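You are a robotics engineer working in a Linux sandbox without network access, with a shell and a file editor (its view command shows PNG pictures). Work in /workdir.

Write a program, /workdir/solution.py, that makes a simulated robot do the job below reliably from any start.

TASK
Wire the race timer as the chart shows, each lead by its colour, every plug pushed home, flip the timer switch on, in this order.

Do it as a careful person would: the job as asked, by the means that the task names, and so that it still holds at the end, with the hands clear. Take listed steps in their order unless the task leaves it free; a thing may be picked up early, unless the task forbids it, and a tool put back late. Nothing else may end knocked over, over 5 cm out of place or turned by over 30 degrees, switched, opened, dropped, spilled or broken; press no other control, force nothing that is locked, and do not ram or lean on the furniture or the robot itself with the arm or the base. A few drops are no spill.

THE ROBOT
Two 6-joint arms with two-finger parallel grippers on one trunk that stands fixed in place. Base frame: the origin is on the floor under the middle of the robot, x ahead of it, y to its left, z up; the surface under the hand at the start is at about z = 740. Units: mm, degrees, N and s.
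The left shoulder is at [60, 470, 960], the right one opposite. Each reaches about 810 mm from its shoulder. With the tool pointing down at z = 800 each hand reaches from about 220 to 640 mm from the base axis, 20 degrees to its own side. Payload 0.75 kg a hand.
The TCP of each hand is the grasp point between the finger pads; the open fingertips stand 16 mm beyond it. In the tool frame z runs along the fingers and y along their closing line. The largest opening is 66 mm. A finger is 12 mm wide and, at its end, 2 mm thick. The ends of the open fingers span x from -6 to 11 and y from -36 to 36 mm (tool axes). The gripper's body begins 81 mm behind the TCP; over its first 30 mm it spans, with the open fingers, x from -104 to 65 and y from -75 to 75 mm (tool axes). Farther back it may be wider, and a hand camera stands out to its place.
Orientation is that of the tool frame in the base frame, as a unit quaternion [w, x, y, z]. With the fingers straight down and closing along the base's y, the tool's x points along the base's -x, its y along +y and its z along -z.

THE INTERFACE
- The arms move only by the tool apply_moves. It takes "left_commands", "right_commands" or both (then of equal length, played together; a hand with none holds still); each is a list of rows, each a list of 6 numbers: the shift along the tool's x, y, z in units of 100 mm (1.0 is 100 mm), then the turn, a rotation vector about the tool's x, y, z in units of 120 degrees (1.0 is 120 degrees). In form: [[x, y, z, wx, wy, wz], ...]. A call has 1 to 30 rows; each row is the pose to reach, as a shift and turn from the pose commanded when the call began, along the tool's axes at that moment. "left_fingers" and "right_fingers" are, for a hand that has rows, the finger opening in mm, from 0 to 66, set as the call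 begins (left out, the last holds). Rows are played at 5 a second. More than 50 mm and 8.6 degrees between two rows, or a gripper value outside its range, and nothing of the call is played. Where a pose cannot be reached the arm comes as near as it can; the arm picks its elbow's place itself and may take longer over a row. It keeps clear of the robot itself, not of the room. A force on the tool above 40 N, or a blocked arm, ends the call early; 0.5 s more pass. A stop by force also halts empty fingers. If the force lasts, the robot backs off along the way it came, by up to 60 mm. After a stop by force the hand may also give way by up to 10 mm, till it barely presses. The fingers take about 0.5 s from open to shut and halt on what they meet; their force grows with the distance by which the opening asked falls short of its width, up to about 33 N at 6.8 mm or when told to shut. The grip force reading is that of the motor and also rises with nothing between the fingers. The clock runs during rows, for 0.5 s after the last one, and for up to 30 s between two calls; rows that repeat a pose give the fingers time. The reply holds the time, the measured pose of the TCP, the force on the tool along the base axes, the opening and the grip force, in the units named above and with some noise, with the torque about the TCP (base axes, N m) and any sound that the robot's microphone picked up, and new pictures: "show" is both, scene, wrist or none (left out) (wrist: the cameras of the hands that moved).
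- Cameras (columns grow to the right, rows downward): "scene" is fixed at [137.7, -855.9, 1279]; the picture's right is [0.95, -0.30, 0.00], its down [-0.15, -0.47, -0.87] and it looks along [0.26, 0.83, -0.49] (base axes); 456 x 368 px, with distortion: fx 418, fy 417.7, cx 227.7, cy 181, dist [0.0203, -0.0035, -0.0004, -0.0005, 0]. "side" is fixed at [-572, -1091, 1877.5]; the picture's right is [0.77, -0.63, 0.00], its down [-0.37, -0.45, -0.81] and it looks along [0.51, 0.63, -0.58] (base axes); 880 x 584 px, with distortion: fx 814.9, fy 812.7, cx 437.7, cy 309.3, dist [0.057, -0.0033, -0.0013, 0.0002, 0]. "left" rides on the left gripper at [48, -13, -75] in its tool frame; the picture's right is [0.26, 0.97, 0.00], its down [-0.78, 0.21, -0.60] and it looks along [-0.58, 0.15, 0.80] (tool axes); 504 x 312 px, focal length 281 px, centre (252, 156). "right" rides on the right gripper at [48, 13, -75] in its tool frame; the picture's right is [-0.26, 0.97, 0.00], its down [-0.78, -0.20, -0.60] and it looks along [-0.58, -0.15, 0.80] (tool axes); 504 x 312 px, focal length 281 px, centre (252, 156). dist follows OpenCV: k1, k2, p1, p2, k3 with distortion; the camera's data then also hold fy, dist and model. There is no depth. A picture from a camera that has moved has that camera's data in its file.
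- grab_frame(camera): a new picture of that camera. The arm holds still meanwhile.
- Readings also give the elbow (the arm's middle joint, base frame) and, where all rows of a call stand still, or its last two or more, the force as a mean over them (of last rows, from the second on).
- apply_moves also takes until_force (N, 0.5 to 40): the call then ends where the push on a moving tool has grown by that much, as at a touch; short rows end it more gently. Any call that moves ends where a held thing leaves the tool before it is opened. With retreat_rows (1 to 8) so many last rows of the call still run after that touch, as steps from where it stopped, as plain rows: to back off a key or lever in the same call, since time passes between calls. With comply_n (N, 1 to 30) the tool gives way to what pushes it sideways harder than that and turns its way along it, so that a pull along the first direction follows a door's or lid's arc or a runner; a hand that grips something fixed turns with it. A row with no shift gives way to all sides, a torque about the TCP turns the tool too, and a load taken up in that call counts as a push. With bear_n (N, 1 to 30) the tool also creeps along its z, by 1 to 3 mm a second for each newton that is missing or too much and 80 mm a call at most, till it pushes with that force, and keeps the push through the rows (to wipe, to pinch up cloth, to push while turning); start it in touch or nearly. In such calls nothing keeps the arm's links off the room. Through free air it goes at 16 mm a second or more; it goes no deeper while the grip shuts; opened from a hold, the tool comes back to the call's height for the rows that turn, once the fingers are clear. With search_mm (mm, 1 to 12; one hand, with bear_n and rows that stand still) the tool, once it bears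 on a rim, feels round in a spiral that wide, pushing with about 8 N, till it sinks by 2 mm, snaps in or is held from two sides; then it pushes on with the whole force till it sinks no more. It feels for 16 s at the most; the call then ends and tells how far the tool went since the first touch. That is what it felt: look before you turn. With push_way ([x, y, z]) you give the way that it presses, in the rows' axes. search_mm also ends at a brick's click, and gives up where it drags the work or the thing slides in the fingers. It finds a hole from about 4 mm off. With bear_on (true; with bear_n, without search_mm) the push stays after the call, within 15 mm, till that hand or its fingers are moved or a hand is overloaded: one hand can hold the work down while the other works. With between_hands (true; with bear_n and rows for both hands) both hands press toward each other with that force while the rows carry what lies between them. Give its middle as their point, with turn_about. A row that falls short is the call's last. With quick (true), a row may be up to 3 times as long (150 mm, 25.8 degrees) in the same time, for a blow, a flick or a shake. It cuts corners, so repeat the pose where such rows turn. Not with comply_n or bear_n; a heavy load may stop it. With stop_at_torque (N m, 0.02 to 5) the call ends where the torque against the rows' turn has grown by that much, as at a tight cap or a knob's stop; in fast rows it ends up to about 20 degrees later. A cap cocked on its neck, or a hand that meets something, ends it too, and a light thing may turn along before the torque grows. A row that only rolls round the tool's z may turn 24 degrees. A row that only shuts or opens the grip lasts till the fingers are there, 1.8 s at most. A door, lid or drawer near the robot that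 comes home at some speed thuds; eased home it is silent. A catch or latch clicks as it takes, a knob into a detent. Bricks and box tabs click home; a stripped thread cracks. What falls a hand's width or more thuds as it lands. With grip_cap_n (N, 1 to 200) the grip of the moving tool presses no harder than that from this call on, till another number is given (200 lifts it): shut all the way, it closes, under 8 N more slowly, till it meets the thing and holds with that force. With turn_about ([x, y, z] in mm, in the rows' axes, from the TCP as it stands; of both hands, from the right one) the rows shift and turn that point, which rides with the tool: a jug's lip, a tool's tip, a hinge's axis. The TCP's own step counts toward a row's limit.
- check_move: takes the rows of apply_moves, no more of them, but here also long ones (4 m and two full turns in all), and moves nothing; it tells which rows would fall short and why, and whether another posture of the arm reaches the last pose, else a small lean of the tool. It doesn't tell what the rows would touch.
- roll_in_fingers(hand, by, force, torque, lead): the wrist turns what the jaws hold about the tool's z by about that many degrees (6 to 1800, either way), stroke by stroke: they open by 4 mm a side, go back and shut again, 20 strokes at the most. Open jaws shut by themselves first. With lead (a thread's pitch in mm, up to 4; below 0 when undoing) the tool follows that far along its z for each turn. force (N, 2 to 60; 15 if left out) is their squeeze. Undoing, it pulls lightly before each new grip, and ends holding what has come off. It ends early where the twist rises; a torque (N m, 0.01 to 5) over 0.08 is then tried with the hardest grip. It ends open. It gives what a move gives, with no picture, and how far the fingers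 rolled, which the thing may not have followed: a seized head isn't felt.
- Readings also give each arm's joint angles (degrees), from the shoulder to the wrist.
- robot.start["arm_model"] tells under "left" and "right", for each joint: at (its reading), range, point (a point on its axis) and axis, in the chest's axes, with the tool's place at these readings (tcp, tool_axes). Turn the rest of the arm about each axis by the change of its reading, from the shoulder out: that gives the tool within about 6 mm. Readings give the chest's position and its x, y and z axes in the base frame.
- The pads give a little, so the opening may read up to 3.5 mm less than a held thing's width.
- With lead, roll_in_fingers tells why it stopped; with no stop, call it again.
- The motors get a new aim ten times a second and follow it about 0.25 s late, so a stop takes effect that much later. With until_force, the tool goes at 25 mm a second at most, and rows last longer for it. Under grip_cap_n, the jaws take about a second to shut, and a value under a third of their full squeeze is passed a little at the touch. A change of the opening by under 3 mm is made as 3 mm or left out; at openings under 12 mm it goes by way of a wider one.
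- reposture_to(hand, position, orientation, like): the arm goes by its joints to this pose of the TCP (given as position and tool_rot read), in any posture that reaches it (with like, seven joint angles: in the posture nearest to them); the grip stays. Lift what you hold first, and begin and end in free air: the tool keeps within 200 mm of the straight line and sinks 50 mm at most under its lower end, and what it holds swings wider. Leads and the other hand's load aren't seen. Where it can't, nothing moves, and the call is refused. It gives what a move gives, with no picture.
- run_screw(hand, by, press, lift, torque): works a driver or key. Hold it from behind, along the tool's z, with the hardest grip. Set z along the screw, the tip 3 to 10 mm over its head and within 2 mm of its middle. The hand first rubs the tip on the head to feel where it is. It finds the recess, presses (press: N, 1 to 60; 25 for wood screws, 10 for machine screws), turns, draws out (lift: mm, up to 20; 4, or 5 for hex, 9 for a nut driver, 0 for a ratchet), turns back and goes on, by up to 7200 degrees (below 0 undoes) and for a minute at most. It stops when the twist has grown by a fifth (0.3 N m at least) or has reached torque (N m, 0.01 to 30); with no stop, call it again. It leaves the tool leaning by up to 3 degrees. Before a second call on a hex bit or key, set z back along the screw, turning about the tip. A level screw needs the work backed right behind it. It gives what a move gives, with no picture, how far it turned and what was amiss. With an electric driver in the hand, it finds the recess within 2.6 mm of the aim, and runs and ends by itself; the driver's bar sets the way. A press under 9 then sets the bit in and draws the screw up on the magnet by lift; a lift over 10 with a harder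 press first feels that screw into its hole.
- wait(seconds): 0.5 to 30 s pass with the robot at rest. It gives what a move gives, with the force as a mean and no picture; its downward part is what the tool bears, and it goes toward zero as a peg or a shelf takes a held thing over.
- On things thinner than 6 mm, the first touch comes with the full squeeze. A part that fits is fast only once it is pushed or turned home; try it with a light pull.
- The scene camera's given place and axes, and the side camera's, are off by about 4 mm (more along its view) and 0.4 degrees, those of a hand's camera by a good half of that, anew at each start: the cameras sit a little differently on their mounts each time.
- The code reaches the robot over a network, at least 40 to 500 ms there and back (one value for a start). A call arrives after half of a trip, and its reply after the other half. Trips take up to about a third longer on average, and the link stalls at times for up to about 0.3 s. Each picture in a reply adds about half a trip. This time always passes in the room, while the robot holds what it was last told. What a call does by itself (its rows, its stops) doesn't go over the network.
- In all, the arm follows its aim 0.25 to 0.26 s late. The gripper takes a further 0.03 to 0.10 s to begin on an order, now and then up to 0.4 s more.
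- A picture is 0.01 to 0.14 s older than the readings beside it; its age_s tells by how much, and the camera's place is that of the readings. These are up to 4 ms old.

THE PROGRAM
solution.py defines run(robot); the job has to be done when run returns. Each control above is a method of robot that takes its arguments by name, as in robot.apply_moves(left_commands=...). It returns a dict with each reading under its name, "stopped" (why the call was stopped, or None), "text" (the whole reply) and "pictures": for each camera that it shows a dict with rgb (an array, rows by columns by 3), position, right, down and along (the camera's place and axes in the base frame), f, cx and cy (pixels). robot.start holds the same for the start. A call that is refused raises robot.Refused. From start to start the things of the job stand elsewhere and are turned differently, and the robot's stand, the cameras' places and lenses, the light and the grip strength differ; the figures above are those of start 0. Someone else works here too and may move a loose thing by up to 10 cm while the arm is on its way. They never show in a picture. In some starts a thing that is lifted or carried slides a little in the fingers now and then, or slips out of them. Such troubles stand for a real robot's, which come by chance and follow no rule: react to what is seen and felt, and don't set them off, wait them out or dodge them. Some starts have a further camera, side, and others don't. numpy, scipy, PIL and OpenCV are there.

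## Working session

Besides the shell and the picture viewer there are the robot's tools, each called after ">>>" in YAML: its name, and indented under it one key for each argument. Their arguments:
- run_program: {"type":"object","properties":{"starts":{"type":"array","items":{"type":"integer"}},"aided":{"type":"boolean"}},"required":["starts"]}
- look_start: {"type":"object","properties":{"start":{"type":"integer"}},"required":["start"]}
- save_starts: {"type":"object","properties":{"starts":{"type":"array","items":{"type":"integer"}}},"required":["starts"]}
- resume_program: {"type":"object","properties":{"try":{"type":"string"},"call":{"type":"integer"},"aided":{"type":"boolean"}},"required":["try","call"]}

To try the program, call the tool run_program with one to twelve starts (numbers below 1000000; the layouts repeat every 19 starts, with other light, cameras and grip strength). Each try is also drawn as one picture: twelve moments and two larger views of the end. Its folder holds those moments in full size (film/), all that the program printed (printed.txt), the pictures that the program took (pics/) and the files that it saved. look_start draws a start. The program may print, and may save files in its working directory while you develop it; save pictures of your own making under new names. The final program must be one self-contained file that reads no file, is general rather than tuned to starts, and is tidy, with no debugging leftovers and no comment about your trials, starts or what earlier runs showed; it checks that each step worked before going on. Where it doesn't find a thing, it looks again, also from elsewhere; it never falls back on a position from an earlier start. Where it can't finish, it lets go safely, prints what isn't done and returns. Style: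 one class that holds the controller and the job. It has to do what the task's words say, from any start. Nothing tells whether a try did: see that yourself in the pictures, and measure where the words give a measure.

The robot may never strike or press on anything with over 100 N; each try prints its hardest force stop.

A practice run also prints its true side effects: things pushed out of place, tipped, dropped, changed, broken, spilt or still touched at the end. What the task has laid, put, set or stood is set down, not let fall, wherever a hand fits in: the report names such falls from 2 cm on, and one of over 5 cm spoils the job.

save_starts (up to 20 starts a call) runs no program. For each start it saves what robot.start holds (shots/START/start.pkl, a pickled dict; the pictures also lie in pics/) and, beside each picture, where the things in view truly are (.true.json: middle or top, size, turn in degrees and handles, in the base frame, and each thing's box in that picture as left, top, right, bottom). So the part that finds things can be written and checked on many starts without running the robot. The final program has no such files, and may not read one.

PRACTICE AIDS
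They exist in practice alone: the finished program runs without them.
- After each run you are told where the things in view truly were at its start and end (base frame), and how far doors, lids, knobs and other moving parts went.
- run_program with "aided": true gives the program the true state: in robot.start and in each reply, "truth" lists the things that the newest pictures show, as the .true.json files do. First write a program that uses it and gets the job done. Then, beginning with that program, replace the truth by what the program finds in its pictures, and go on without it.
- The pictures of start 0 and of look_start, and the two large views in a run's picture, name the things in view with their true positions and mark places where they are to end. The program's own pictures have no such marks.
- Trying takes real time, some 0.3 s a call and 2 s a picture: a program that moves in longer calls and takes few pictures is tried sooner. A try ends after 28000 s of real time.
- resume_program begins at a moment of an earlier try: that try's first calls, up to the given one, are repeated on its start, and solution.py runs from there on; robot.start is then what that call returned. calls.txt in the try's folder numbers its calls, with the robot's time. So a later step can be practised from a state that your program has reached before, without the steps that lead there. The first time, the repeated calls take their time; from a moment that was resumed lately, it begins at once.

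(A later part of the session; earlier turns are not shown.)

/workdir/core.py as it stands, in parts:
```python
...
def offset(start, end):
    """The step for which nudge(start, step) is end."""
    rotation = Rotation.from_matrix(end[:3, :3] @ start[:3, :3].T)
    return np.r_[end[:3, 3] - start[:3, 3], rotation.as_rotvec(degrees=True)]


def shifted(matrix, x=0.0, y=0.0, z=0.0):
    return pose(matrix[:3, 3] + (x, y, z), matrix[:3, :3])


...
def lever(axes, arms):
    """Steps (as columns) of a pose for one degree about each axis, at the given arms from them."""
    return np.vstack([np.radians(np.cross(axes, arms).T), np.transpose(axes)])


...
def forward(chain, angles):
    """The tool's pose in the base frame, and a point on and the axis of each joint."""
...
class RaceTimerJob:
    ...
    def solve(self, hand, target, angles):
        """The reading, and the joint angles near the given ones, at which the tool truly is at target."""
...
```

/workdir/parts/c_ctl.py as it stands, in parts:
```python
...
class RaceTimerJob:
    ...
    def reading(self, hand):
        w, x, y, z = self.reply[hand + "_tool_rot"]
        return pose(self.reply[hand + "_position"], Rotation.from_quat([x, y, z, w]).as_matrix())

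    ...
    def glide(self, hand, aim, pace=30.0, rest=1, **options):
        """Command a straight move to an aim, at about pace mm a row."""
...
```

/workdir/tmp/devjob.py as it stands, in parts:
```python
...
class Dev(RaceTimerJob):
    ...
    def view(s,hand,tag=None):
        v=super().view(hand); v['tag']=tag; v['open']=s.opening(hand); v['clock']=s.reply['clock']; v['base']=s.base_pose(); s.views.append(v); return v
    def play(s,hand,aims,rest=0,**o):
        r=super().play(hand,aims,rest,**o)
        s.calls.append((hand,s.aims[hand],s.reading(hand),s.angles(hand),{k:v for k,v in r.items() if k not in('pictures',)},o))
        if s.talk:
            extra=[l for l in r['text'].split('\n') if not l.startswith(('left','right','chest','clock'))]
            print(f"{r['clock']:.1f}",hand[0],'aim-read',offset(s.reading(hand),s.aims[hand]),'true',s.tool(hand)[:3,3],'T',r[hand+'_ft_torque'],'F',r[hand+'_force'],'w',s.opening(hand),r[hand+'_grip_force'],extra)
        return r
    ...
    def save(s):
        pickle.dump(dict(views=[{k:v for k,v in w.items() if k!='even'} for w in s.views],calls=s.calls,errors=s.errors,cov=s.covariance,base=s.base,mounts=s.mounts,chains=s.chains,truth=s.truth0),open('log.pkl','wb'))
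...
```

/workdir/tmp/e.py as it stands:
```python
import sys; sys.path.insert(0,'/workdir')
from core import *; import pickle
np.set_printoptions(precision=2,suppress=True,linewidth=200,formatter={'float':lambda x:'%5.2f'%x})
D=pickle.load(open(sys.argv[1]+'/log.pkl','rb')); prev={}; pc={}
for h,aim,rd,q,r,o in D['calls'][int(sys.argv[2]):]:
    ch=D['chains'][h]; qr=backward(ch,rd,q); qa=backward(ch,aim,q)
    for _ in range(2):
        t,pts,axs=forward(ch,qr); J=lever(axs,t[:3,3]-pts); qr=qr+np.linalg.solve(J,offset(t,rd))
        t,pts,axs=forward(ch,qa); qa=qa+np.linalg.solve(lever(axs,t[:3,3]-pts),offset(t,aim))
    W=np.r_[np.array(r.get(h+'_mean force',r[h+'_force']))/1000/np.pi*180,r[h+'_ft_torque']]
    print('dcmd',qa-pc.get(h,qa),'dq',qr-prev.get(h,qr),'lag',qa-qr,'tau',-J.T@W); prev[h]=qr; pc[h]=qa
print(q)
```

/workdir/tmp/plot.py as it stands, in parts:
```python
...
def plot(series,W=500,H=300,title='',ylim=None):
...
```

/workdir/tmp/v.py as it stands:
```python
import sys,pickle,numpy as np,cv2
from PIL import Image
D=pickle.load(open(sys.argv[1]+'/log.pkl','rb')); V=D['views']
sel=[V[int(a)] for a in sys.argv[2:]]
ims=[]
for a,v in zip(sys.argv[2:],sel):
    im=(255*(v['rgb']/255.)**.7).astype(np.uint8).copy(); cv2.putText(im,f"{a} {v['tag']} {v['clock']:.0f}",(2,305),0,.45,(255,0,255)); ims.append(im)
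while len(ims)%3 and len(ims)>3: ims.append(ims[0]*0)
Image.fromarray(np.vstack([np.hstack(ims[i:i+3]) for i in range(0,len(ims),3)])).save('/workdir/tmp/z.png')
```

View /workdir/tmp/z.png

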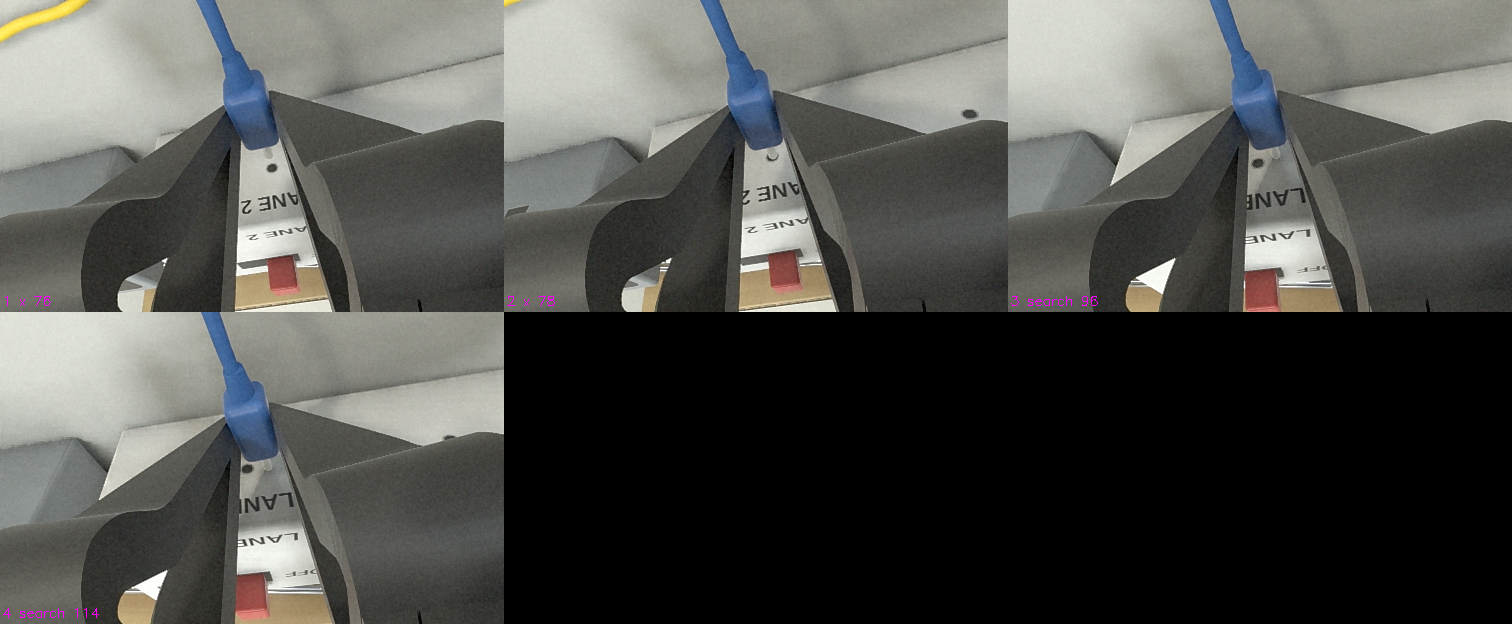

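```bash
cd /workdir; export OMP_NUM_THREADS=1 OPENBLAS_NUM_THREADS=1; for r in 007_start0 008_start0; do echo == $r; cat runs/$r/solution.py; python tmp/e.py runs/$r 0 | tail -60 | cut -c1-190; done
```

```text
== 007_start0
import sys; sys.path.insert(0,'/workdir/tmp')
from devjob import *
def run(robot):
    j=Dev(robot); h='right'; ch=j.chains[h]
    A=tool_pose((430,-150,900),0,25); j.glide(h,A,rest=3)
    q0=backward(ch,A,j.angles(h)); log=[]
    seq=list(np.arange(1,21)*.12)+list(2.4-np.arange(1,31)*.12)+[-1.2]*3
    for d in seq:
        T=A@inverse(forward(ch,q0)[0])@forward(ch,q0+d)[0]; j.play(h,[T]); log.append((q0+d,j.reading(h),j.angles(h),j.reply[h+'_force']))
    for d in (3,0,-3,0,1,0,-1,0,2,0):
        T=A@inverse(forward(ch,q0)[0])@forward(ch,q0+d)[0]; j.glide(h,T,pace=8,rest=1); log.append((q0+d,j.reading(h),j.angles(h),j.reply[h+'_force']))
    pickle.dump((ch,log),open('id.pkl','wb'))
== 008_start0
import sys; sys.path.insert(0,'/workdir/tmp')
from devjob import *
def run(robot):
    j=Dev(robot,'/workdir/runs/005_start0/m1.pkl'); h='right'; ch=j.chains[h]
    j.aims[h]=shifted(j.aims[h],z=9.5)
    A=shifted(j.aims[h],x=-40,z=20); j.glide(h,A,rest=3)
    q0=backward(ch,A,j.angles(h)); log=[]; d=1.5
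    def step(d,rest=0,n=1):
        T=A@inverse(forward(ch,q0)[0])@forward(ch,q0+d)[0]; s=j.aims[h]; o=offset(s,T)
        j.play(h,[nudge(s,o*(i+1)/n) for i in range(n)],rest); log.append((q0+d,j.reading(h),j.angles(h),j.reply[h+'_force']))
    step(d,n=4)
    for dd,n in ((.002,1),(.01,1),(.03,1),(.03,8),(.1,1)):
        for i in range(12): d+=dd; step(d,n=n)
    pickle.dump((ch,log),open('id.pkl','wb'))Traceback (most recent call last):
  File "/workdir/tmp/e.py", line 4, in <module>
    D=pickle.load(open(sys.argv[1]+'/log.pkl','rb')); prev={}; pc={}
                  ~~~~^^^^^^^^^^^^^^^^^^^^^^^^^^^^^
FileNotFoundError: [Errno 2] No such file or directory: 'runs/007_start0/log.pkl'
Traceback (most recent call last):
  File "/workdir/tmp/e.py", line 4, in <module>
    D=pickle.load(open(sys.argv[1]+'/log.pkl','rb')); prev={}; pc={}
                  ~~~~^^^^^^^^^^^^^^^^^^^^^^^^^^^^^
FileNotFoundError: [Errno 2] No such file or directory: 'runs/008_start0/log.pkl'
```

```bash
cd /workdir; export OMP_NUM_THREADS=1 OPENBLAS_NUM_THREADS=1; cat > tmp/g.py <<'E'
import sys; sys.path.insert(0,'/workdir')
from core import *; import pickle
import matplotlib; matplotlib.use('Agg'); import matplotlib.pyplot as plt
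fig,ax=plt.subplots(3,6,figsize=(20,10))
for k,r in enumerate(sys.argv[1:]):
    ch,log=pickle.load(open(f'runs/{r}/id.pkl','rb')); Q=[];C=[]
    for qc,rd,q,F in log:
        qr=np.array(q,float)
        for _ in range(4):
            t,pts,axs=forward(ch,qr); qr=qr+np.linalg.solve(lever(axs,t[:3,3]-pts),offset(t,rd))
        Q.append(qr);C.append(qc)
    Q=np.array(Q);C=np.array(C)
    for j in range(6):
        ax[k,j].plot(C[:,j]-C[0,j],'k.-'); ax[k,j].plot(Q[:,j]-C[0,j],'r.-'); ax[k,j].set_title(f'{r} j{j}')
plt.tight_layout(); plt.savefig('tmp/z.png',dpi=75)
E
python tmp/g.py 007_start0 007_start5 008_start0 2>&1 | tail -3; cat tmp/plot.py
```

```text
    import matplotlib; matplotlib.use('Agg'); import matplotlib.pyplot as plt
    ^^^^^^^^^^^^^^^^^
ModuleNotFoundError: No module named 'matplotlib'
import numpy as np, cv2
def plot(series,W=500,H=300,title='',ylim=None):
    im=np.full((H,W,3),255,np.uint8); xs=np.concatenate([s[0] for s in series]); ys=np.concatenate([s[1] for s in series])
    x0,x1,y0,y1=xs.min(),xs.max(),*(ylim or (ys.min(),ys.max())); cols=[(0,0,0),(255,0,0),(0,0,255),(0,160,0),(200,0,200),(200,150,0),(0,180,180)]
    f=lambda x,y:(int(30+(W-40)*(x-x0)/(x1-x0+1e-9)),int(H-15-(H-30)*(y-y0)/(y1-y0+1e-9)))
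    st=10**np.floor(np.log10((y1-y0)/2+1e-9)); st*=2 if (y1-y0)/st>10 else 1
    for y in np.arange(np.ceil(y0/st),np.floor(y1/st)+1)*st: cv2.line(im,f(x0,y),f(x1,y),(220,220,220)); cv2.putText(im,'%g'%round(y,3),(0,f(x0,y)[1]),0,.35,(0,0,0))
    for k,(x,y) in enumerate(series):
        p=np.array([f(a,b) for a,b in zip(x,y)],np.int32); cv2.polylines(im,[p],False,cols[k%7],1,cv2.LINE_AA)
        for a in p: cv2.circle(im,tuple(a),1,cols[k%7],-1)
    cv2.putText(im,title,(40,12),0,.45,(0,0,0)); return im
```

```bash
cd /workdir; export OMP_NUM_THREADS=1 OPENBLAS_NUM_THREADS=1; cat > tmp/g.py <<'E'
import sys; sys.path.insert(0,'/workdir'); sys.path.insert(0,'/workdir/tmp')
from core import *; import pickle
from plot import plot
from PIL import Image
rows=[]
for k,r in enumerate(sys.argv[1:]):
    ch,log=pickle.load(open(f'runs/{r}/id.pkl','rb')); Q=[];C=[]
    for qc,rd,q,F in log:
        qr=np.array(q,float)
        for _ in range(4):
            t,pts,axs=forward(ch,qr); qr=qr+np.linalg.solve(lever(axs,t[:3,3]-pts),offset(t,rd))
        Q.append(qr);C.append(qc)
    Q=np.array(Q);C=np.array(C); x=np.arange(len(C))
    rows.append(np.hstack([plot([(x,C[:,j]-C[0,j]),(x,Q[:,j]-C[0,j])],320,300,f'{r} j{j}') for j in range(6)]))
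Image.fromarray(np.vstack(rows)).save('tmp/z.png')
E
python tmp/g.py 007_start0 007_start5 008_start0 2>&1 | tail -3
```

```text
(no output)
```

View /workdir/tmp/z.png

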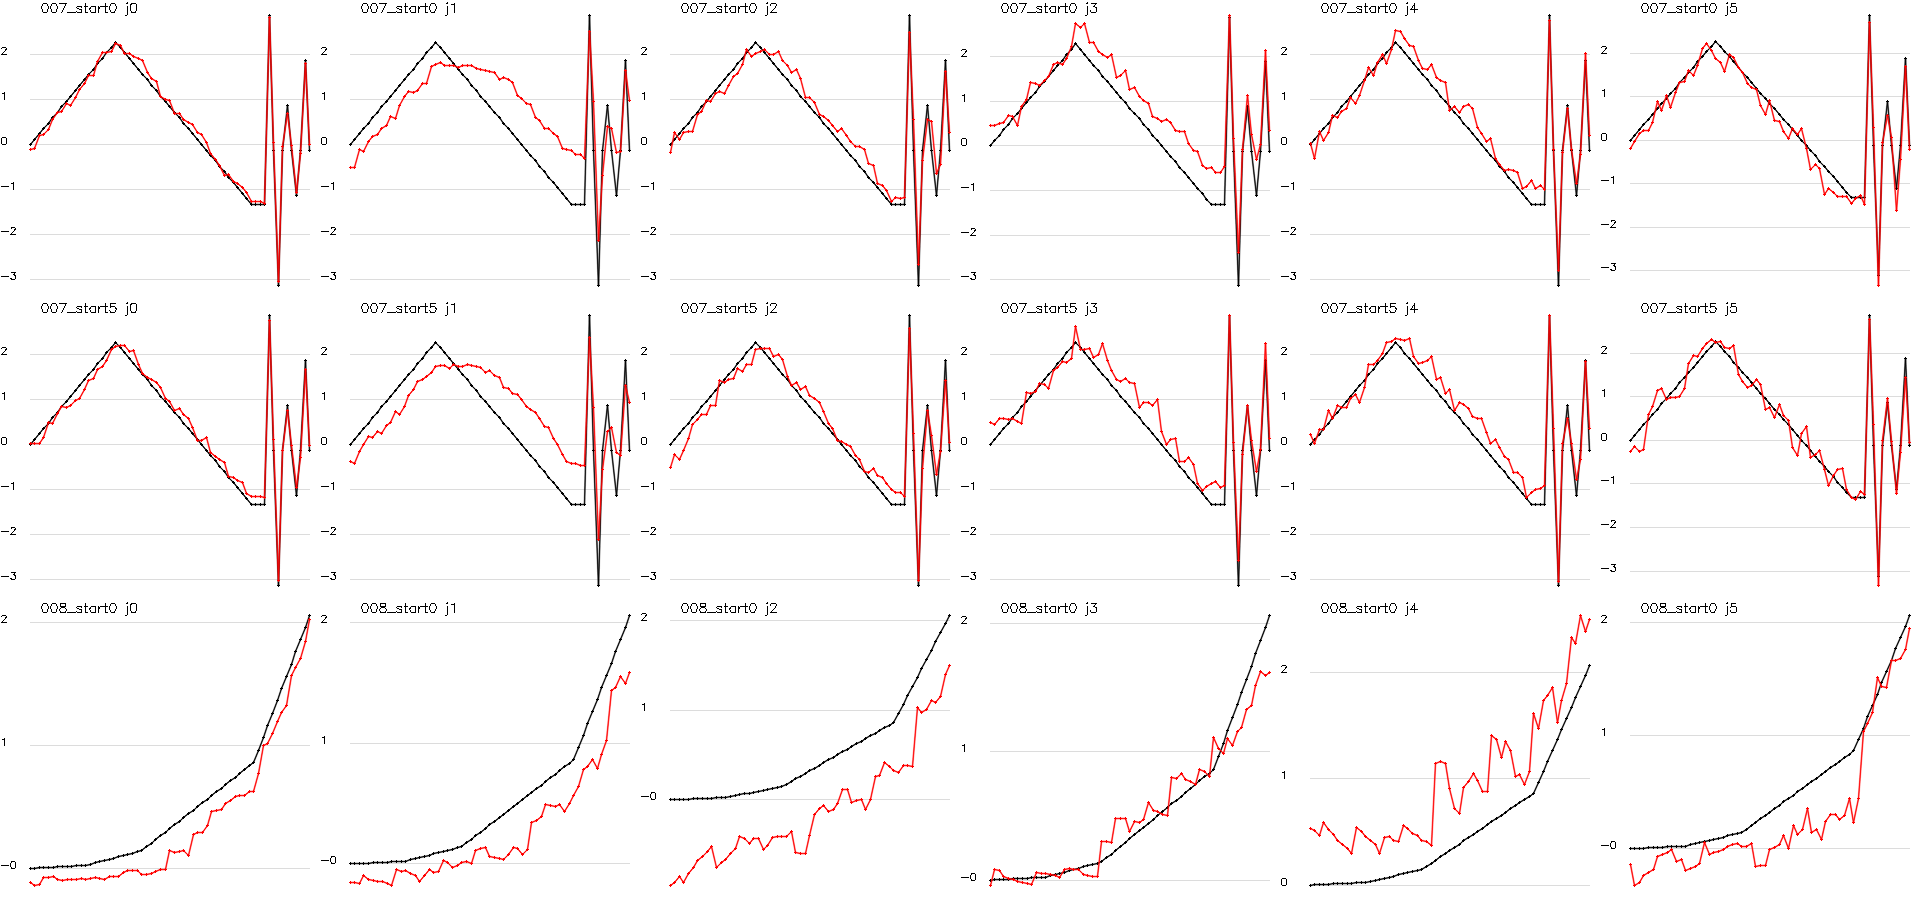

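```bash
cd /workdir; export OMP_NUM_THREADS=1 OPENBLAS_NUM_THREADS=1; cat runs/006_start0/solution.py; python tmp/e.py runs/006_start0 0 | cut -c1-200; python - <<'E'
import pickle
D=pickle.load(open('runs/006_start0/log.pkl','rb'))
print(D['calls'][3][4]['text']); print(D['calls'][3][4].keys()); print(D['calls'][3][4]['right_tool_rot'])
E
```

```text
import sys; sys.path.insert(0,'/workdir/tmp')
from devjob import *
def run(robot):
    j=Dev(robot,'/workdir/runs/005_start0/m1.pkl'); h='right'; j.reply=j.robot.grab_frame(camera=h) if 'right_position' not in j.reply else j.reply
    try:
        j.aims[h]=shifted(j.aims[h],z=9.5); j.talk=True
        grip=inverse(j.hold)
        def inhand(v,grip):
            w=dict(v,hidden=v['hidden']&False)
            st,g,f,sh=fit_plug(w,'blue',v['tool']@grip,np.diag([5,1.5,3,.5,3,.5])**2,np.zeros(6),(9,7,5,3,2,2)); print('inhand',st,f); return grip@nudge(np.eye(4),st)
        S=pose(socket_place('timer lane 2')-(27,0,0))
        for x in (-30,-14,-7):
            j.move(h,shifted(S,x=x)@inverse(grip),pace=8); v=j.view(h,'x'); print(j.take_bearings(v,np.zeros(6)),v['fit']); grip=inhand(v,grip); print('tip',place(v['tool']@grip,(27,0,0))-socket_place('timer lane 2'), offset(S,v['tool']@grip)[3:])
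        print(j.true_plugs('blue')[0])
        j.move(h,shifted(S,x=-4)@inverse(grip),0.7,pace=3); v=j.view(h,'x'); print(j.take_bearings(v,np.zeros(6)),v['fit']);print('tip',place(v['tool']@grip,(27,0,0))-socket_place('timer lane 2'), offset(S,v['tool']@grip)[3:])
        j.grip=grip; j.mark('m2')
        for i in range(7):
            j.glide(h,shifted(j.aims[h],x=5),pace=2); v=j.view(h,'push'); print(j.true_plugs('blue')[0])
    finally: j.save()
dcmd [ 0.00  0.00  0.00  0.00  0.00  0.00] dq [ 0.00  0.00  0.00  0.00  0.00  0.00] lag [ 0.11 -1.28  1.00 -0.65 -0.97  0.63] tau [-0.09  0.20  1.97  0.13  1.60 -0.03]
dcmd [-2.14  2.74 -5.84  2.60  2.97 -4.05] dq [-1.96  1.20 -5.04  1.99  2.55 -3.58] lag [-0.08  0.25  0.19 -0.03 -0.56  0.16] tau [ 0.32 -0.95 -2.18 -0.10 -1.56  0.04]
dcmd [-0.62  1.06 -2.18  0.46  0.95 -0.93] dq [-0.66  0.83 -1.65  0.51  0.66 -0.61] lag [-0.04  0.48 -0.34 -0.09 -0.27 -0.15] tau [ 0.10 -0.39 -1.52 -0.04 -1.28  0.04]
dcmd [-0.21  0.37 -0.73  0.03  0.22 -0.17] dq [-0.05  0.55 -0.99  0.03  0.24 -0.28] lag [-0.20  0.30 -0.08 -0.09 -0.28 -0.04] tau [ 1.00 -0.98 -2.19  0.08 -1.65  0.00]
dcmd [-0.16  0.24 -0.07 -0.07 -0.22 -0.04] dq [-0.28  0.07  0.01  0.02 -0.14 -0.14] lag [-0.08  0.48 -0.16 -0.18 -0.37  0.06] tau [ 0.34  0.15 -0.89  0.08 -0.99  0.00]
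dcmd [ 0.06  0.19 -0.08 -0.09 -0.11  0.08] dq [-0.04  0.58 -0.76  0.10  0.29 -0.27] lag [ 0.03  0.09  0.52 -0.37 -0.77  0.41] tau [ 0.94 -0.97 -2.15  0.05 -1.65 -0.00]
dcmd [ 0.10 -0.27  0.53 -0.17 -0.35  0.30] dq [ 0.01  0.03 -0.04  0.00  0.01  0.00] lag [ 0.13 -0.21  1.10 -0.55 -1.13  0.70] tau [ 0.13  0.97  0.99  0.16  0.46  0.01]
dcmd [ 0.10 -0.29  0.56 -0.18 -0.35  0.30] dq [ 0.08 -0.08  0.95 -0.41 -0.89  0.61] lag [ 0.15 -0.42  0.71 -0.31 -0.59  0.38] tau [ 0.42  0.08  0.32  0.11  0.26 -0.04]
dcmd [ 0.03 -0.24 -0.18  0.16  0.35 -0.20] dq [ 0.01 -0.04  0.06 -0.02  0.26  0.10] lag [ 0.17 -0.61  0.46 -0.14 -0.50  0.08] tau [-0.17 -0.99 -0.62 -0.12 -0.06  0.05]
dcmd [ 0.03 -0.20 -0.24  0.17  0.15 -0.28] dq [ 0.06  0.11 -0.32  0.07  0.43 -0.41] lag [ 0.14 -0.91  0.54 -0.03 -0.78  0.22] tau [ 0.04 -0.99 -1.06 -0.06 -0.53  0.06]
dcmd [-0.42  0.79 -1.58  0.21  0.62 -0.71] dq [-0.20 -0.04 -1.41  0.35  0.42 -0.84] lag [-0.08 -0.08  0.38 -0.17 -0.58  0.35] tau [ 0.18 -1.93 -2.75 -0.24 -1.75  0.05]
dcmd [-0.41  0.84 -1.66  0.21  0.66 -0.71] dq [-0.21  0.61 -1.64  0.27  0.80 -0.69] lag [-0.28  0.14  0.35 -0.23 -0.72  0.33] tau [ 0.15 -1.17 -2.32 -0.16 -1.73 -0.00]
dcmd [-0.41  0.88 -1.76  0.21  0.71 -0.72] dq [ 0.04  0.91 -1.66  0.47  0.87 -0.59] lag [-0.73  0.11  0.26 -0.49 -0.87  0.20] tau [-0.94 -1.32 -2.91 -0.51 -2.27  0.01]
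dcmd [-0.40  0.94 -1.87  0.21  0.77 -0.73] dq [ 0.08  0.99 -1.81  0.42  0.75 -0.76] lag [-1.21  0.06  0.19 -0.69 -0.85  0.23] tau [-1.26 -1.42 -3.14 -0.66 -2.51  0.00]
dcmd [-0.40  1.00 -2.00  0.22  0.83 -0.74] dq [ 0.03  1.06 -2.05  0.39  1.21 -0.52] lag [-1.65  0.00  0.24 -0.87 -1.23  0.01] tau [-1.31 -1.63 -3.62 -0.69 -3.04 -0.01]
dcmd [-0.40  1.08 -2.15  0.22  0.91 -0.75] dq [ 0.13  1.36 -2.53  0.37  1.24 -0.66] lag [-2.17 -0.28  0.62 -1.02 -1.56 -0.09] tau [-2.41 -1.85 -3.84 -1.02 -3.25 -0.00]
dcmd [-0.39  1.17 -2.34  0.22  1.01 -0.77] dq [ 0.04  0.87 -1.67  0.33  0.83 -0.74] lag [-2.60  0.03 -0.05 -1.13 -1.38 -0.12] tau [-3.08 -1.99 -4.09 -1.28 -3.54 -0.01]
[55.90 63.00 38.10 -15.80 68.60 57.10]
clock: 79.1
left_position: [263.2, 362.0, 965.7]
left_tool_rot: [0.062, 0.01, 0.998, -0.005]
left_force: [-0.4, 0.7, -0.1]
left_ft_torque: [-0.02, -0.04, 0.02]
left_gripper_width: 66.1
left_grip_force: 0.0
left_joint angles: [30.7, -26.0, 0.0, 133.8, -3.4, 65.8, 30.7]
left_elbow: [-7.0, 509.8, 1255.9]
right_position: [443.8, 2.9, 796.7]
right_tool_rot: [0.169, -0.01, 0.986, -0.002]
right_force: [-4.3, -8.0, 0.6]
right_ft_torque: [0.08, -0.11, 0.03]
right_gripper_width: 11.8
right_grip_force: 32.9
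right_joint angles: [56.1, 56.6, 0.0, 50.8, -18.0, 62.7, 61.8]
right_elbow: [218.0, -235.1, 1075.0]
right joints allow a turn about the tool's z of: [110.0, -230.0]
chest position: [0.2, -0.2, 960.0]
chest axes: [[1.0, 0.0, 0.0], [0.0, 1.0, 0.0], [0.0, 0.0, 1.0]]
dict_keys(['stopped', 'text', 'clock', 'left_position', 'left_tool_rot', 'left_force', 'left_ft_torque', 'left_gripper_width', 'left_grip_force', 'left_joint angles', 'left_elbow', 'right_position', 'right_tool_rot', 'right_force', 'right_ft_torque', 'right_gripper_width', 'right_grip_force', 'right_joint angles', 'right_elbow', "right joints allow a turn about the tool's z of", 'chest position', 'chest axes', 'truth'])
[0.169, -0.01, 0.986, -0.002]
```

```bash
cd /workdir; export OMP_NUM_THREADS=1 OPENBLAS_NUM_THREADS=1; cat > tmp/g2.py <<'E'
import sys; sys.path.insert(0,'/workdir'); sys.path.insert(0,'/workdir/tmp')
from core import *; import pickle
np.set_printoptions(precision=2,suppress=True,linewidth=200,formatter={'float':lambda x:'%5.1f'%x})
ch,log=pickle.load(open(f'runs/{sys.argv[1]}/id.pkl','rb')); p=None
for i,(qc,rd,q,F) in enumerate(log):
    c=forward(ch,qc)[0]
    if p is not None: print(i,'dc',offset(p[0],c)[:3],'dr',offset(p[1],rd),'dq',q-p[2],'F',F)
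    p=(c,rd,q)
E
python tmp/g2.py 008_start0
```

```text
1 dc [ -0.0  -0.0  -0.0] dr [ -0.2  -0.1  -0.3  -0.0   0.1   0.1] dq [  0.0   0.0   0.1   0.0   0.0   0.0] F [0.8, 1.1, 1.6]
2 dc [ -0.0  -0.0  -0.0] dr [ -0.1  -0.1  -0.2   0.0   0.0   0.0] dq [  0.0   0.0   0.0   0.0   0.0   0.0] F [0.8, 0.7, 0.6]
3 dc [ -0.0  -0.0  -0.0] dr [ -0.4   0.0  -0.3  -0.1  -0.0  -0.0] dq [  0.0   0.0   0.0   0.0   0.0   0.0] F [-0.6, 0.4, -0.1]
4 dc [ -0.0  -0.0  -0.0] dr [ -0.1  -0.2  -0.2   0.0   0.0   0.0] dq [  0.0   0.1   0.0   0.0   0.0   0.0] F [0.9, 0.5, -0.3]
5 dc [ -0.0  -0.0  -0.0] dr [ -0.1  -0.1  -0.2   0.0   0.0   0.0] dq [  0.0   0.0   0.1   0.0   0.0   0.0] F [0.2, 0.9, 0.9]
6 dc [ -0.0  -0.0  -0.0] dr [  0.1  -0.3  -0.3   0.0  -0.0  -0.1] dq [  0.0   0.0   0.0   0.0   0.0   0.0] F [1.1, 0.3, 0.8]
7 dc [ -0.0  -0.0  -0.0] dr [  0.0  -0.1  -0.2   0.0   0.0   0.0] dq [  0.0   0.0   0.0   0.0   0.0   0.0] F [-0.3, -0.1, -0.1]
8 dc [ -0.0  -0.0  -0.0] dr [ -0.1  -0.1  -0.1   0.0   0.0   0.0] dq [  0.0   0.0   0.0   0.0   0.1   0.0] F [-0.3, 0.2, 0.4]
9 dc [ -0.0  -0.0  -0.0] dr [ -0.1  -0.1  -0.2   0.0   0.0   0.0] dq [  0.0   0.0   0.0   0.0   0.0   0.0] F [1.8, -0.3, 0.0]
10 dc [ -0.0  -0.0  -0.0] dr [ -0.1   0.1  -0.2  -0.1   0.1  -0.0] dq [  0.0   0.0   0.0   0.0   0.0   0.0] F [0.0, -0.1, 1.1]
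11 dc [ -0.0  -0.0  -0.0] dr [ -0.1  -0.1  -0.1   0.0   0.0   0.0] dq [  0.0   0.0   0.1   0.0   0.0   0.0] F [0.9, -0.1, -0.2]
12 dc [ -0.0  -0.0  -0.0] dr [  0.0   0.0  -0.2  -0.0   0.0   0.1] dq [  0.0   0.0   0.0   0.0   0.0   0.0] F [0.4, -0.4, 0.1]
13 dc [ -0.2  -0.0  -0.2] dr [ -0.1  -0.1  -0.1   0.0   0.0   0.0] dq [  0.0   0.0   0.0   0.0   0.0   0.0] F [-0.8, 0.0, 0.2]
14 dc [ -0.2  -0.0  -0.2] dr [ -0.1  -0.1  -0.1   0.0   0.0   0.0] dq [  0.0   0.0   0.0   0.0   0.0   0.0] F [0.3, 0.1, 0.3]
15 dc [ -0.2  -0.0  -0.2] dr [ -0.1  -0.3  -0.2   0.0   0.0   0.0] dq [  0.0   0.0   0.0   0.0   0.0   0.0] F [0.2, -0.2, 1.0]
16 dc [ -0.2  -0.0  -0.2] dr [ -0.3  -0.5  -0.5  -0.1   0.1  -0.2] dq [  0.0   0.1   0.1   0.0   0.0   0.1] F [0.6, 2.2, 0.3]
17 dc [ -0.2  -0.0  -0.2] dr [ -0.1   0.3  -0.1  -0.0   0.0   0.1] dq [  0.0   0.0   0.0   0.0   0.0   0.0] F [1.5, 2.4, 0.9]
18 dc [ -0.2  -0.0  -0.2] dr [ -0.1  -0.1  -0.1   0.0   0.0   0.0] dq [  0.0   0.0   0.0   0.0   0.0   0.0] F [0.7, 0.4, 0.2]
19 dc [ -0.2  -0.0  -0.2] dr [  0.0   0.0  -0.1   0.0   0.0   0.0] dq [  0.0   0.0   0.1   0.0   0.0   0.0] F [1.0, 0.2, 0.5]
20 dc [ -0.2  -0.0  -0.2] dr [ -0.1   0.0  -0.2  -0.1  -0.0  -0.0] dq [  0.0   0.0   0.0   0.0   0.0   0.0] F [0.0, 1.1, 0.9]
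21 dc [ -0.2  -0.0  -0.2] dr [ -0.2   0.0  -0.1   0.0   0.0   0.0] dq [  0.0   0.0   0.0   0.0   0.0   0.1] F [0.6, 0.9, 0.3]
22 dc [ -0.2  -0.0  -0.2] dr [ -0.1  -0.2   0.0   0.0   0.0   0.0] dq [  0.0   0.0   0.0   0.0  -0.1   0.0] F [0.9, 1.5, 0.8]
23 dc [ -0.2  -0.0  -0.2] dr [  0.0   0.0  -0.2   0.0   0.0   0.0] dq [  0.0   0.0   0.0   0.0   0.0   0.0] F [0.5, 2.4, 0.7]
24 dc [ -0.2  -0.0  -0.2] dr [ -0.5   0.2  -0.5   0.1   0.2  -0.1] dq [  0.0   0.0   0.0   0.2   0.0   0.0] F [-0.8, -1.1, 0.0]
25 dc [ -0.5  -0.1  -0.5] dr [  0.0   0.0  -0.1   0.0   0.0   0.0] dq [  0.0   0.0   0.0   0.0   0.0   0.0] F [-0.3, -0.9, 0.1]
26 dc [ -0.5  -0.1  -0.5] dr [ -0.1  -0.1  -0.1   0.0   0.0   0.0] dq [  0.0   0.0   0.0   0.0   0.0   0.0] F [0.0, 0.5, 0.3]
27 dc [ -0.5  -0.1  -0.5] dr [ -1.1  -1.4  -0.2  -0.6   0.4  -0.1] dq [  0.1   0.0   0.0   0.1   0.5  -0.1] F [-2.3, -4.0, 0.4]
28 dc [ -0.5  -0.1  -0.5] dr [ -0.1   0.1   0.0   0.0   0.0   0.0] dq [  0.0   0.0   0.0   0.0   0.1   0.0] F [-1.7, -4.5, 0.7]
29 dc [ -0.5  -0.1  -0.5] dr [  0.0   0.0  -0.1   0.0   0.0   0.0] dq [  0.0   0.0   0.0   0.0   0.0   0.0] F [0.5, 0.4, 1.9]
30 dc [ -0.5  -0.1  -0.5] dr [ -1.1   0.7  -0.2   0.1  -0.1   0.1] dq [  0.1   0.1   0.0   0.1   0.0   0.0] F [1.0, 1.2, 1.2]
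31 dc [ -0.5  -0.1  -0.5] dr [ -0.5  -0.5  -1.2  -0.0   0.1  -0.0] dq [  0.0   0.0   0.2   0.0  -0.3   0.2] F [1.3, 2.4, 1.4]
32 dc [ -0.5  -0.1  -0.5] dr [ -0.1  -0.1  -0.2   0.0   0.0   0.0] dq [  0.0   0.0   0.1   0.0   0.0   0.0] F [0.9, 1.6, 1.4]
33 dc [ -0.5  -0.1  -0.5] dr [ -0.5  -0.9  -0.2  -0.2   0.1  -0.2] dq [  0.0   0.0   0.0   0.1   0.3  -0.1] F [-1.5, -3.8, 0.6]
34 dc [ -0.5  -0.1  -0.5] dr [  0.0   0.0  -0.1  -0.0   0.1  -0.0] dq [  0.0   0.0   0.0   0.0   0.1   0.0] F [-1.3, -3.0, 1.6]
35 dc [ -0.5  -0.1  -0.5] dr [ -1.4   0.3  -0.7  -0.1  -0.0  -0.0] dq [  0.1   0.0   0.1   0.0  -0.1   0.1] F [1.0, 2.1, 1.5]
36 dc [ -0.5  -0.1  -0.5] dr [ -0.2   0.0  -0.2  -0.0   0.0   0.1] dq [  0.0   0.0   0.0   0.0  -0.1   0.0] F [1.4, 2.6, 1.1]
37 dc [ -0.5  -0.1  -0.5] dr [ -0.2  -0.3  -0.3   0.0   0.0   0.0] dq [  0.1   0.0   0.0   0.0   0.0   0.0] F [-0.2, -0.5, 1.0]
38 dc [ -0.5  -0.1  -0.5] dr [ -0.5   0.2  -0.4   0.0  -0.0  -0.1] dq [  0.0   0.1   0.1   0.0   0.0   0.1] F [0.2, -0.2, 0.5]
39 dc [ -0.5  -0.1  -0.5] dr [ -2.2  -0.7  -1.7  -0.5   0.5   0.0] dq [  0.2   0.2  -0.2   0.1   0.5  -0.1] F [-1.8, -2.8, 0.9]
40 dc [ -0.5  -0.1  -0.5] dr [ -0.1   0.0  -0.3   0.0   0.0   0.0] dq [  0.0   0.0   0.0   0.0   0.0   0.0] F [0.2, 2.3, 1.5]
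41 dc [ -0.5  -0.1  -0.5] dr [ -0.1   0.5  -0.4   0.1   0.0   0.1] dq [  0.0   0.0   0.1   0.0  -0.1   0.1] F [-1.1, -0.2, 1.0]
42 dc [ -0.5  -0.1  -0.5] dr [ -0.3   0.0  -0.4  -0.1  -0.0  -0.1] dq [  0.0   0.1   0.0   0.0   0.0   0.0] F [0.1, 1.2, 0.6]
43 dc [ -0.5  -0.1  -0.5] dr [ -0.3  -0.1  -0.4   0.0   0.0   0.0] dq [  0.0   0.0   0.0   0.0  -0.1   0.0] F [1.4, 1.5, 1.0]
44 dc [ -0.5  -0.1  -0.5] dr [ -0.6  -0.3  -1.2  -0.0   0.0   0.1] dq [  0.1   0.0   0.3   0.1  -0.1   0.1] F [0.3, -0.2, 0.2]
45 dc [ -0.5  -0.1  -0.5] dr [ -0.4   0.0  -0.3  -0.0   0.1  -0.0] dq [  0.0   0.0   0.0   0.1   0.0   0.0] F [0.8, -0.4, 0.6]
46 dc [ -0.5  -0.1  -0.5] dr [ -0.2  -0.3  -0.2   0.0   0.0   0.0] dq [  0.0   0.0   0.0   0.0   0.0   0.0] F [0.8, 1.2, 0.5]
47 dc [ -0.5  -0.1  -0.5] dr [ -0.2  -0.2  -0.3  -0.1  -0.0  -0.1] dq [  0.0   0.1   0.0   0.0   0.0   0.0] F [0.9, 0.3, 0.1]
48 dc [ -0.5  -0.1  -0.5] dr [ -1.5  -1.5  -0.8  -0.5   0.4  -0.1] dq [  0.0   0.0   0.0   0.1   0.6  -0.1] F [-2.5, -4.7, 0.0]
49 dc [ -1.6  -0.5  -1.5] dr [ -0.8   1.1  -0.5   0.1  -0.1   0.0] dq [  0.1   0.0   0.1   0.0  -0.3   0.2] F [2.2, 1.8, 0.8]
50 dc [ -1.6  -0.5  -1.5] dr [ -2.4  -0.5  -1.7  -0.3   0.1  -0.4] dq [  0.2   0.2   0.0   0.1   0.4   0.4] F [-1.7, -4.2, 1.1]
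51 dc [ -1.6  -0.5  -1.5] dr [ -0.5   0.0  -0.3   0.0   0.1  -0.1] dq [  0.1   0.0   0.0   0.0   0.0   0.3] F [0.7, 2.2, 1.3]
52 dc [ -1.6  -0.5  -1.5] dr [ -0.7   0.0  -0.5  -0.1  -0.0  -0.0] dq [  0.1   0.0   0.1   0.1   0.0   0.0] F [0.5, 0.3, 0.9]
53 dc [ -1.6  -0.5  -1.5] dr [ -2.3  -1.4  -2.6  -0.1   0.2  -0.1] dq [  0.1   0.0   0.5   0.0  -0.2   0.3] F [0.7, 0.1, 0.6]
54 dc [ -1.6  -0.5  -1.5] dr [ -0.9  -0.3  -0.8  -0.2   0.1   0.1] dq [  0.1   0.1   0.0   0.0   0.1   0.0] F [-0.3, -2.0, 0.4]
55 dc [ -1.6  -0.5  -1.5] dr [ -1.3  -0.6  -1.4  -0.2   0.2  -0.0] dq [  0.0   0.1   0.0   0.1   0.1   0.1] F [1.1, 1.1, 0.9]
56 dc [ -1.6  -0.6  -1.5] dr [ -3.3  -1.9  -4.4  -0.8   0.4  -0.1] dq [  0.2   0.5   0.1   0.2   0.5   0.0] F [-0.6, -1.5, 0.9]
57 dc [ -1.6  -0.6  -1.5] dr [ -0.9   0.7  -0.3   0.1   0.1   0.0] dq [  0.1   0.0   0.0   0.0  -0.1   0.1] F [1.1, 2.3, 0.9]
58 dc [ -1.6  -0.6  -1.5] dr [ -1.5  -1.0  -1.2  -0.3   0.2  -0.1] dq [  0.1   0.0   0.2   0.1   0.2   0.1] F [-0.7, -1.5, 0.0]
59 dc [ -1.6  -0.6  -1.5] dr [ -1.4   0.1  -0.6  -0.0   0.0   0.1] dq [  0.1   0.1   0.0   0.1   0.1   0.0] F [1.5, -0.6, 0.6]
60 dc [ -1.6  -0.6  -1.5] dr [ -2.0  -0.3  -1.4  -0.2   0.1  -0.0] dq [  0.2   0.0   0.2   0.0   0.0   0.2] F [0.4, 0.3, 0.7]
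```

```bash
cd /workdir; export OMP_NUM_THREADS=1 OPENBLAS_NUM_THREADS=1; python tmp/v.py runs/005_start0 0 1 2 3 4 5 6 7 8
```

```text
(no output)
```

View /workdir/tmp/z.png

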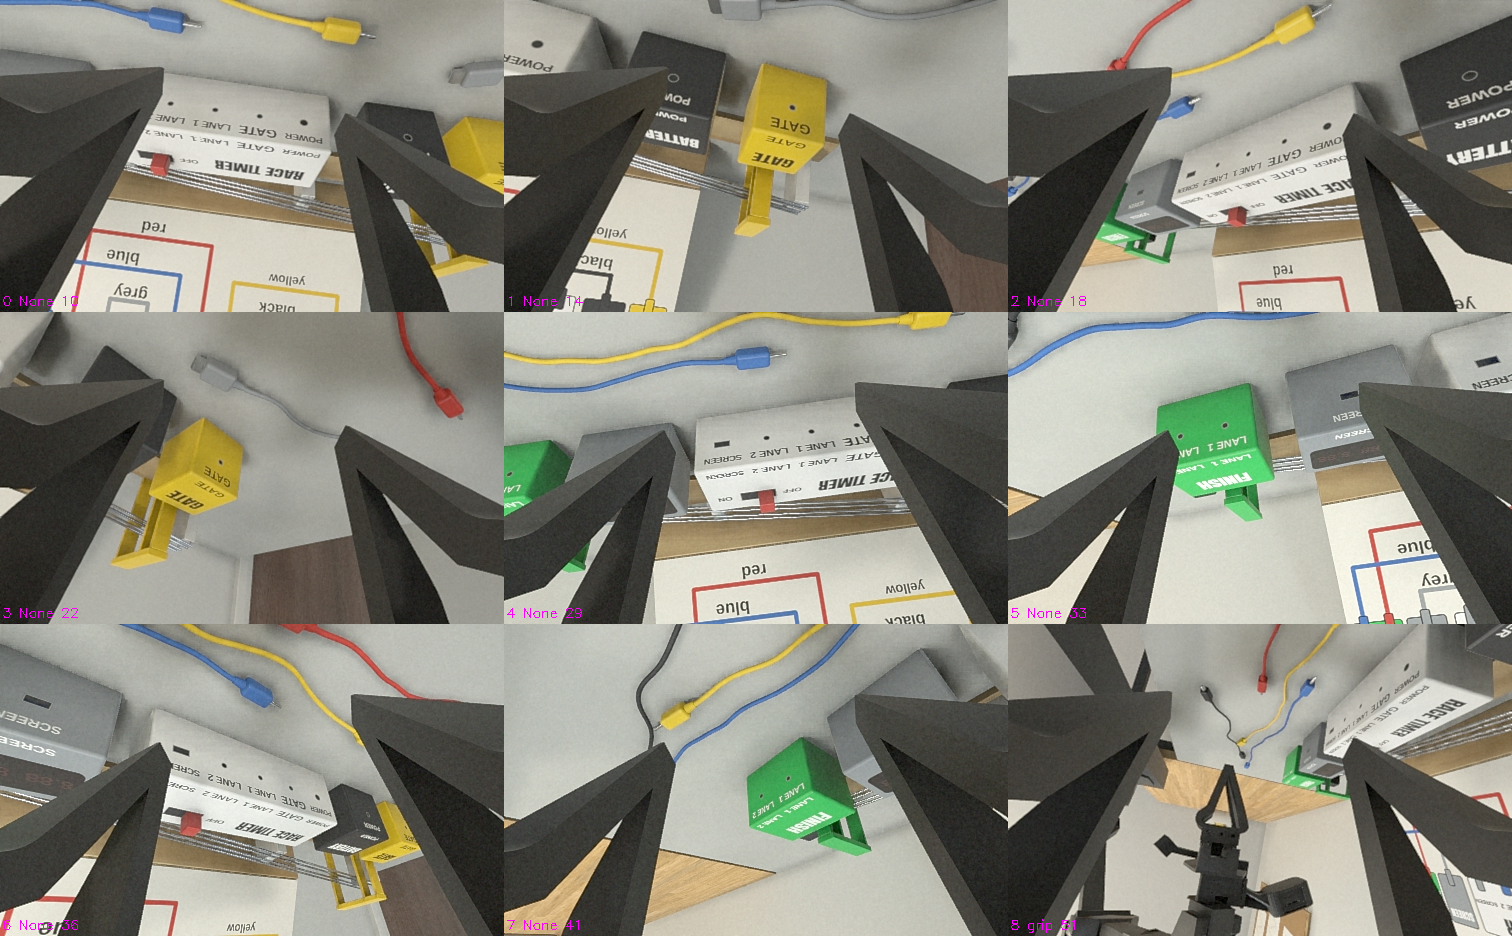

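```bash
cd /workdir; cat > solution.py <<'E'
import sys; sys.path.insert(0,'/workdir/tmp')
from devjob import *
def run(robot):
    j=Dev(robot,'/workdir/runs/005_start0/m1.pkl'); h='right'
    try:
        j.aims[h]=shifted(j.aims[h],z=9.5)
        A=shifted(j.aims[h],x=-6,z=-12); j.glide(h,A,pace=8)
        rng=np.random.default_rng(0)
        for name,back,prof in (('fast',25,[.6,.25,0,0]),('slow',25,[.8,.6,.45,.3,.2,.1,.04,0,0]),('short',12,[.6,.3,.1,0,0])):
            ray=np.array([.8,0,-.6]); E=[]
            for i in range(9):
                d=np.r_[0,rng.uniform(-1.5,1.5,2)]*(i>3)
                T=shifted(A,*d)
                j.play(h,[shifted(T,*(-ray*back*s)) for s in [.5,1,1,1]+prof])
                E.append(offset(T,j.reading(h))); print(name,d,E[-1])
                if name!='short' and i>0: j.view(h,name)
            print(name,'sd',np.round(np.std(E[1:],0),2).tolist())
    finally: j.save()
E
```

```text
(no output)
```

>>> resume_program:
  try: "005_start0"
  call: 40
  aided: true

```text
start 0: the program ran to its end; ended at 148 s after 44 calls; force stops 0; side effects: race blue lead a is still touched; picture: runs/010_start0/film.png
truly, at the start (base frame, mm): red lead middle [330.0, 180.0, 743.0]; red plug middle [296.0, 392.0, 746.0], turned 9.0 degrees; red plug middle [363.0, -31.0, 746.0], turned -171.0 degrees; black lead middle [333.0, -224.0, 743.0]; black plug middle [285.0, -96.0, 746.0], turned 20.0 degrees; black plug middle [381.0, -352.0, 746.0], turned -160.0 degrees; grey lead middle [387.0, 379.0, 743.0]; grey plug middle [346.0, 509.0, 746.0], turned 18.0 degrees; grey plug middle [428.0, 249.0, 746.0], turned -162.0 degrees; blue lead middle [413.0, -219.0, 743.0]; blue plug middle [422.0, -5.0, 746.0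], turned -2.0 degrees; blue plug middle [405.0, -433.0, 746.0], turned 179.0 degrees; yellow lead middle [398.0, -71.0, 743.0]; yellow plug middle [409.0, 128.0, 746.0], turned -2.0 degrees; yellow plug middle [366.0, -265.0, 746.0], turned 164.0 degrees; timer switch middle [528.0, -12.0, 816.0], slid to 0.0 (shut 0.0, open 15.0)
truly, at the end (base frame, mm): red lead middle [330.0, 180.0, 743.0]; red plug middle [296.0, 392.0, 746.0], turned 9.0 degrees; red plug middle [363.0, -31.0, 746.0], turned -171.0 degrees; black lead middle [333.0, -224.0, 743.0]; black plug middle [285.0, -96.0, 746.0], turned 20.0 degrees; black plug middle [381.0, -352.0, 746.0], turned -160.0 degrees; grey lead middle [387.0, 379.0, 743.0]; grey plug middle [346.0, 509.0, 746.0], turned 18.0 degrees; grey plug middle [428.0, 249.0, 746.0], turned -162.0 degrees; blue lead middle [375.0, -162.0, 755.0]; blue plug middle [432.0, -1.0, 782.0], turned -90.0 degrees; blue plug middle [402.0, -372.0, 746.0], turned -178.0 degrees; yellow lead middle [398.0, -71.0, 743.0]; yellow plug middle [409.0, 128.0, 746.0], turned -2.0 degrees; yellow plug middle [366.0, -265.0, 746.0], turned 165.0 degrees; timer switch middle [528.0, -12.0, 816.0], slid to 0.0 (shut 0.0, open 15.0)
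truly, parts that move: timer switch slides from 0 (shut) to 15 (open) mm: 0 at the start, 0 to 0 on the way, 0 at the end
fast [ 0.  0. -0.] [-0.8  0.1  3.6 -0.3  0.2 -0. ]
fast [ 0. -0. -0.] [-0.7 -0.3  3.3 -0.3  0.3 -0. ]
fast [0. 0. 0.] [-0.8  0.4  3.2 -0.3  0.2 -0. ]
fast [0. 0. 0.] [ 0.1 -1.1  2.6 -0.4  0.2 -0. ]
fast [0.  0.1 1.3] [ 0.2 -1.4  3.1 -0.3  0.3 -0. ]
fast [ 0.   0.9 -1.5] [ 0.1 -0.3  3.3 -0.3  0.2 -0. ]
fast [ 0.   1.1 -1.4] [ 0.8 -0.3  3.8 -0.3  0.2 -0. ]
fast [ 0.   0.7 -1. ] [-0.3 -0.6  3.3 -0.4  0.3 -0. ]
fast [0.  1.1 0.1] [-0.8 -0.4  2.2 -0.3  0.2 -0. ]
fast sd [0.54, 0.52, 0.46, 0.05, 0.05, 0.01]
slow [ 0. -0. -0.] [-1.5 -1.2  2.8 -0.3  0.2  0.1]
slow [ 0. -0. -0.] [-0.8  0.1  2.6 -0.1  0.2  0.1]
slow [0. 0. 0.] [-0.6  0.4  3.1 -0.1  0.2  0.1]
slow [ 0.  0. -0.] [-1.1 -0.1  3.7 -0.1  0.2  0.1]
slow [0.  1.5 1.4] [-1.   1.1  3.8 -0.1  0.2  0.1]
slow [0.  0.6 0.5] [-1.1  0.1  3.4 -0.1  0.2  0.1]
slow [ 0.   0.6 -0.3] [-1.6 -0.   3.5 -0.1  0.2  0. ]
slow [ 0.  -1.1  0.7] [-1.2  0.9  4.1 -0.1  0.2  0.1]
slow [ 0.   0.1 -0.6] [-0.8 -0.1  3.4 -0.1  0.2  0.1]
slow sd [0.29, 0.45, 0.41, 0.01, 0.0, 0.04]
short [ 0. -0.  0.] [-2.5 -1.1  2.  -0.3  0.3  0.1]
short [ 0.  0. -0.] [-0.4 -0.1  3.5 -0.1  0.2  0.1]
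short [ 0.  0. -0.] [-0.1  1.2  3.1  0.   0.2  0.2]
short [ 0.  0. -0.] [-0.6  0.6  4.  -0.1  0.2  0.1]
short [ 0.  -0.3  1.2] [-1.6  0.5  3.4 -0.1  0.2  0.1]
short [ 0.  -0.8  0.4] [-2.5 -0.7  3.  -0.3  0.3 -0. ]
short [ 0.  -1.2  1. ] [-1.9 -0.3  3.4 -0.2  0.3  0.1]
short [ 0.   0.9 -0.8] [-1.4  0.6  4.3  0.   0.2  0.2]
short [ 0.   1.1 -1.3] [-1.   0.6  4.1  0.   0.2  0.2]
short sd [0.76, 0.57, 0.45, 0.11, 0.05, 0.06]
```

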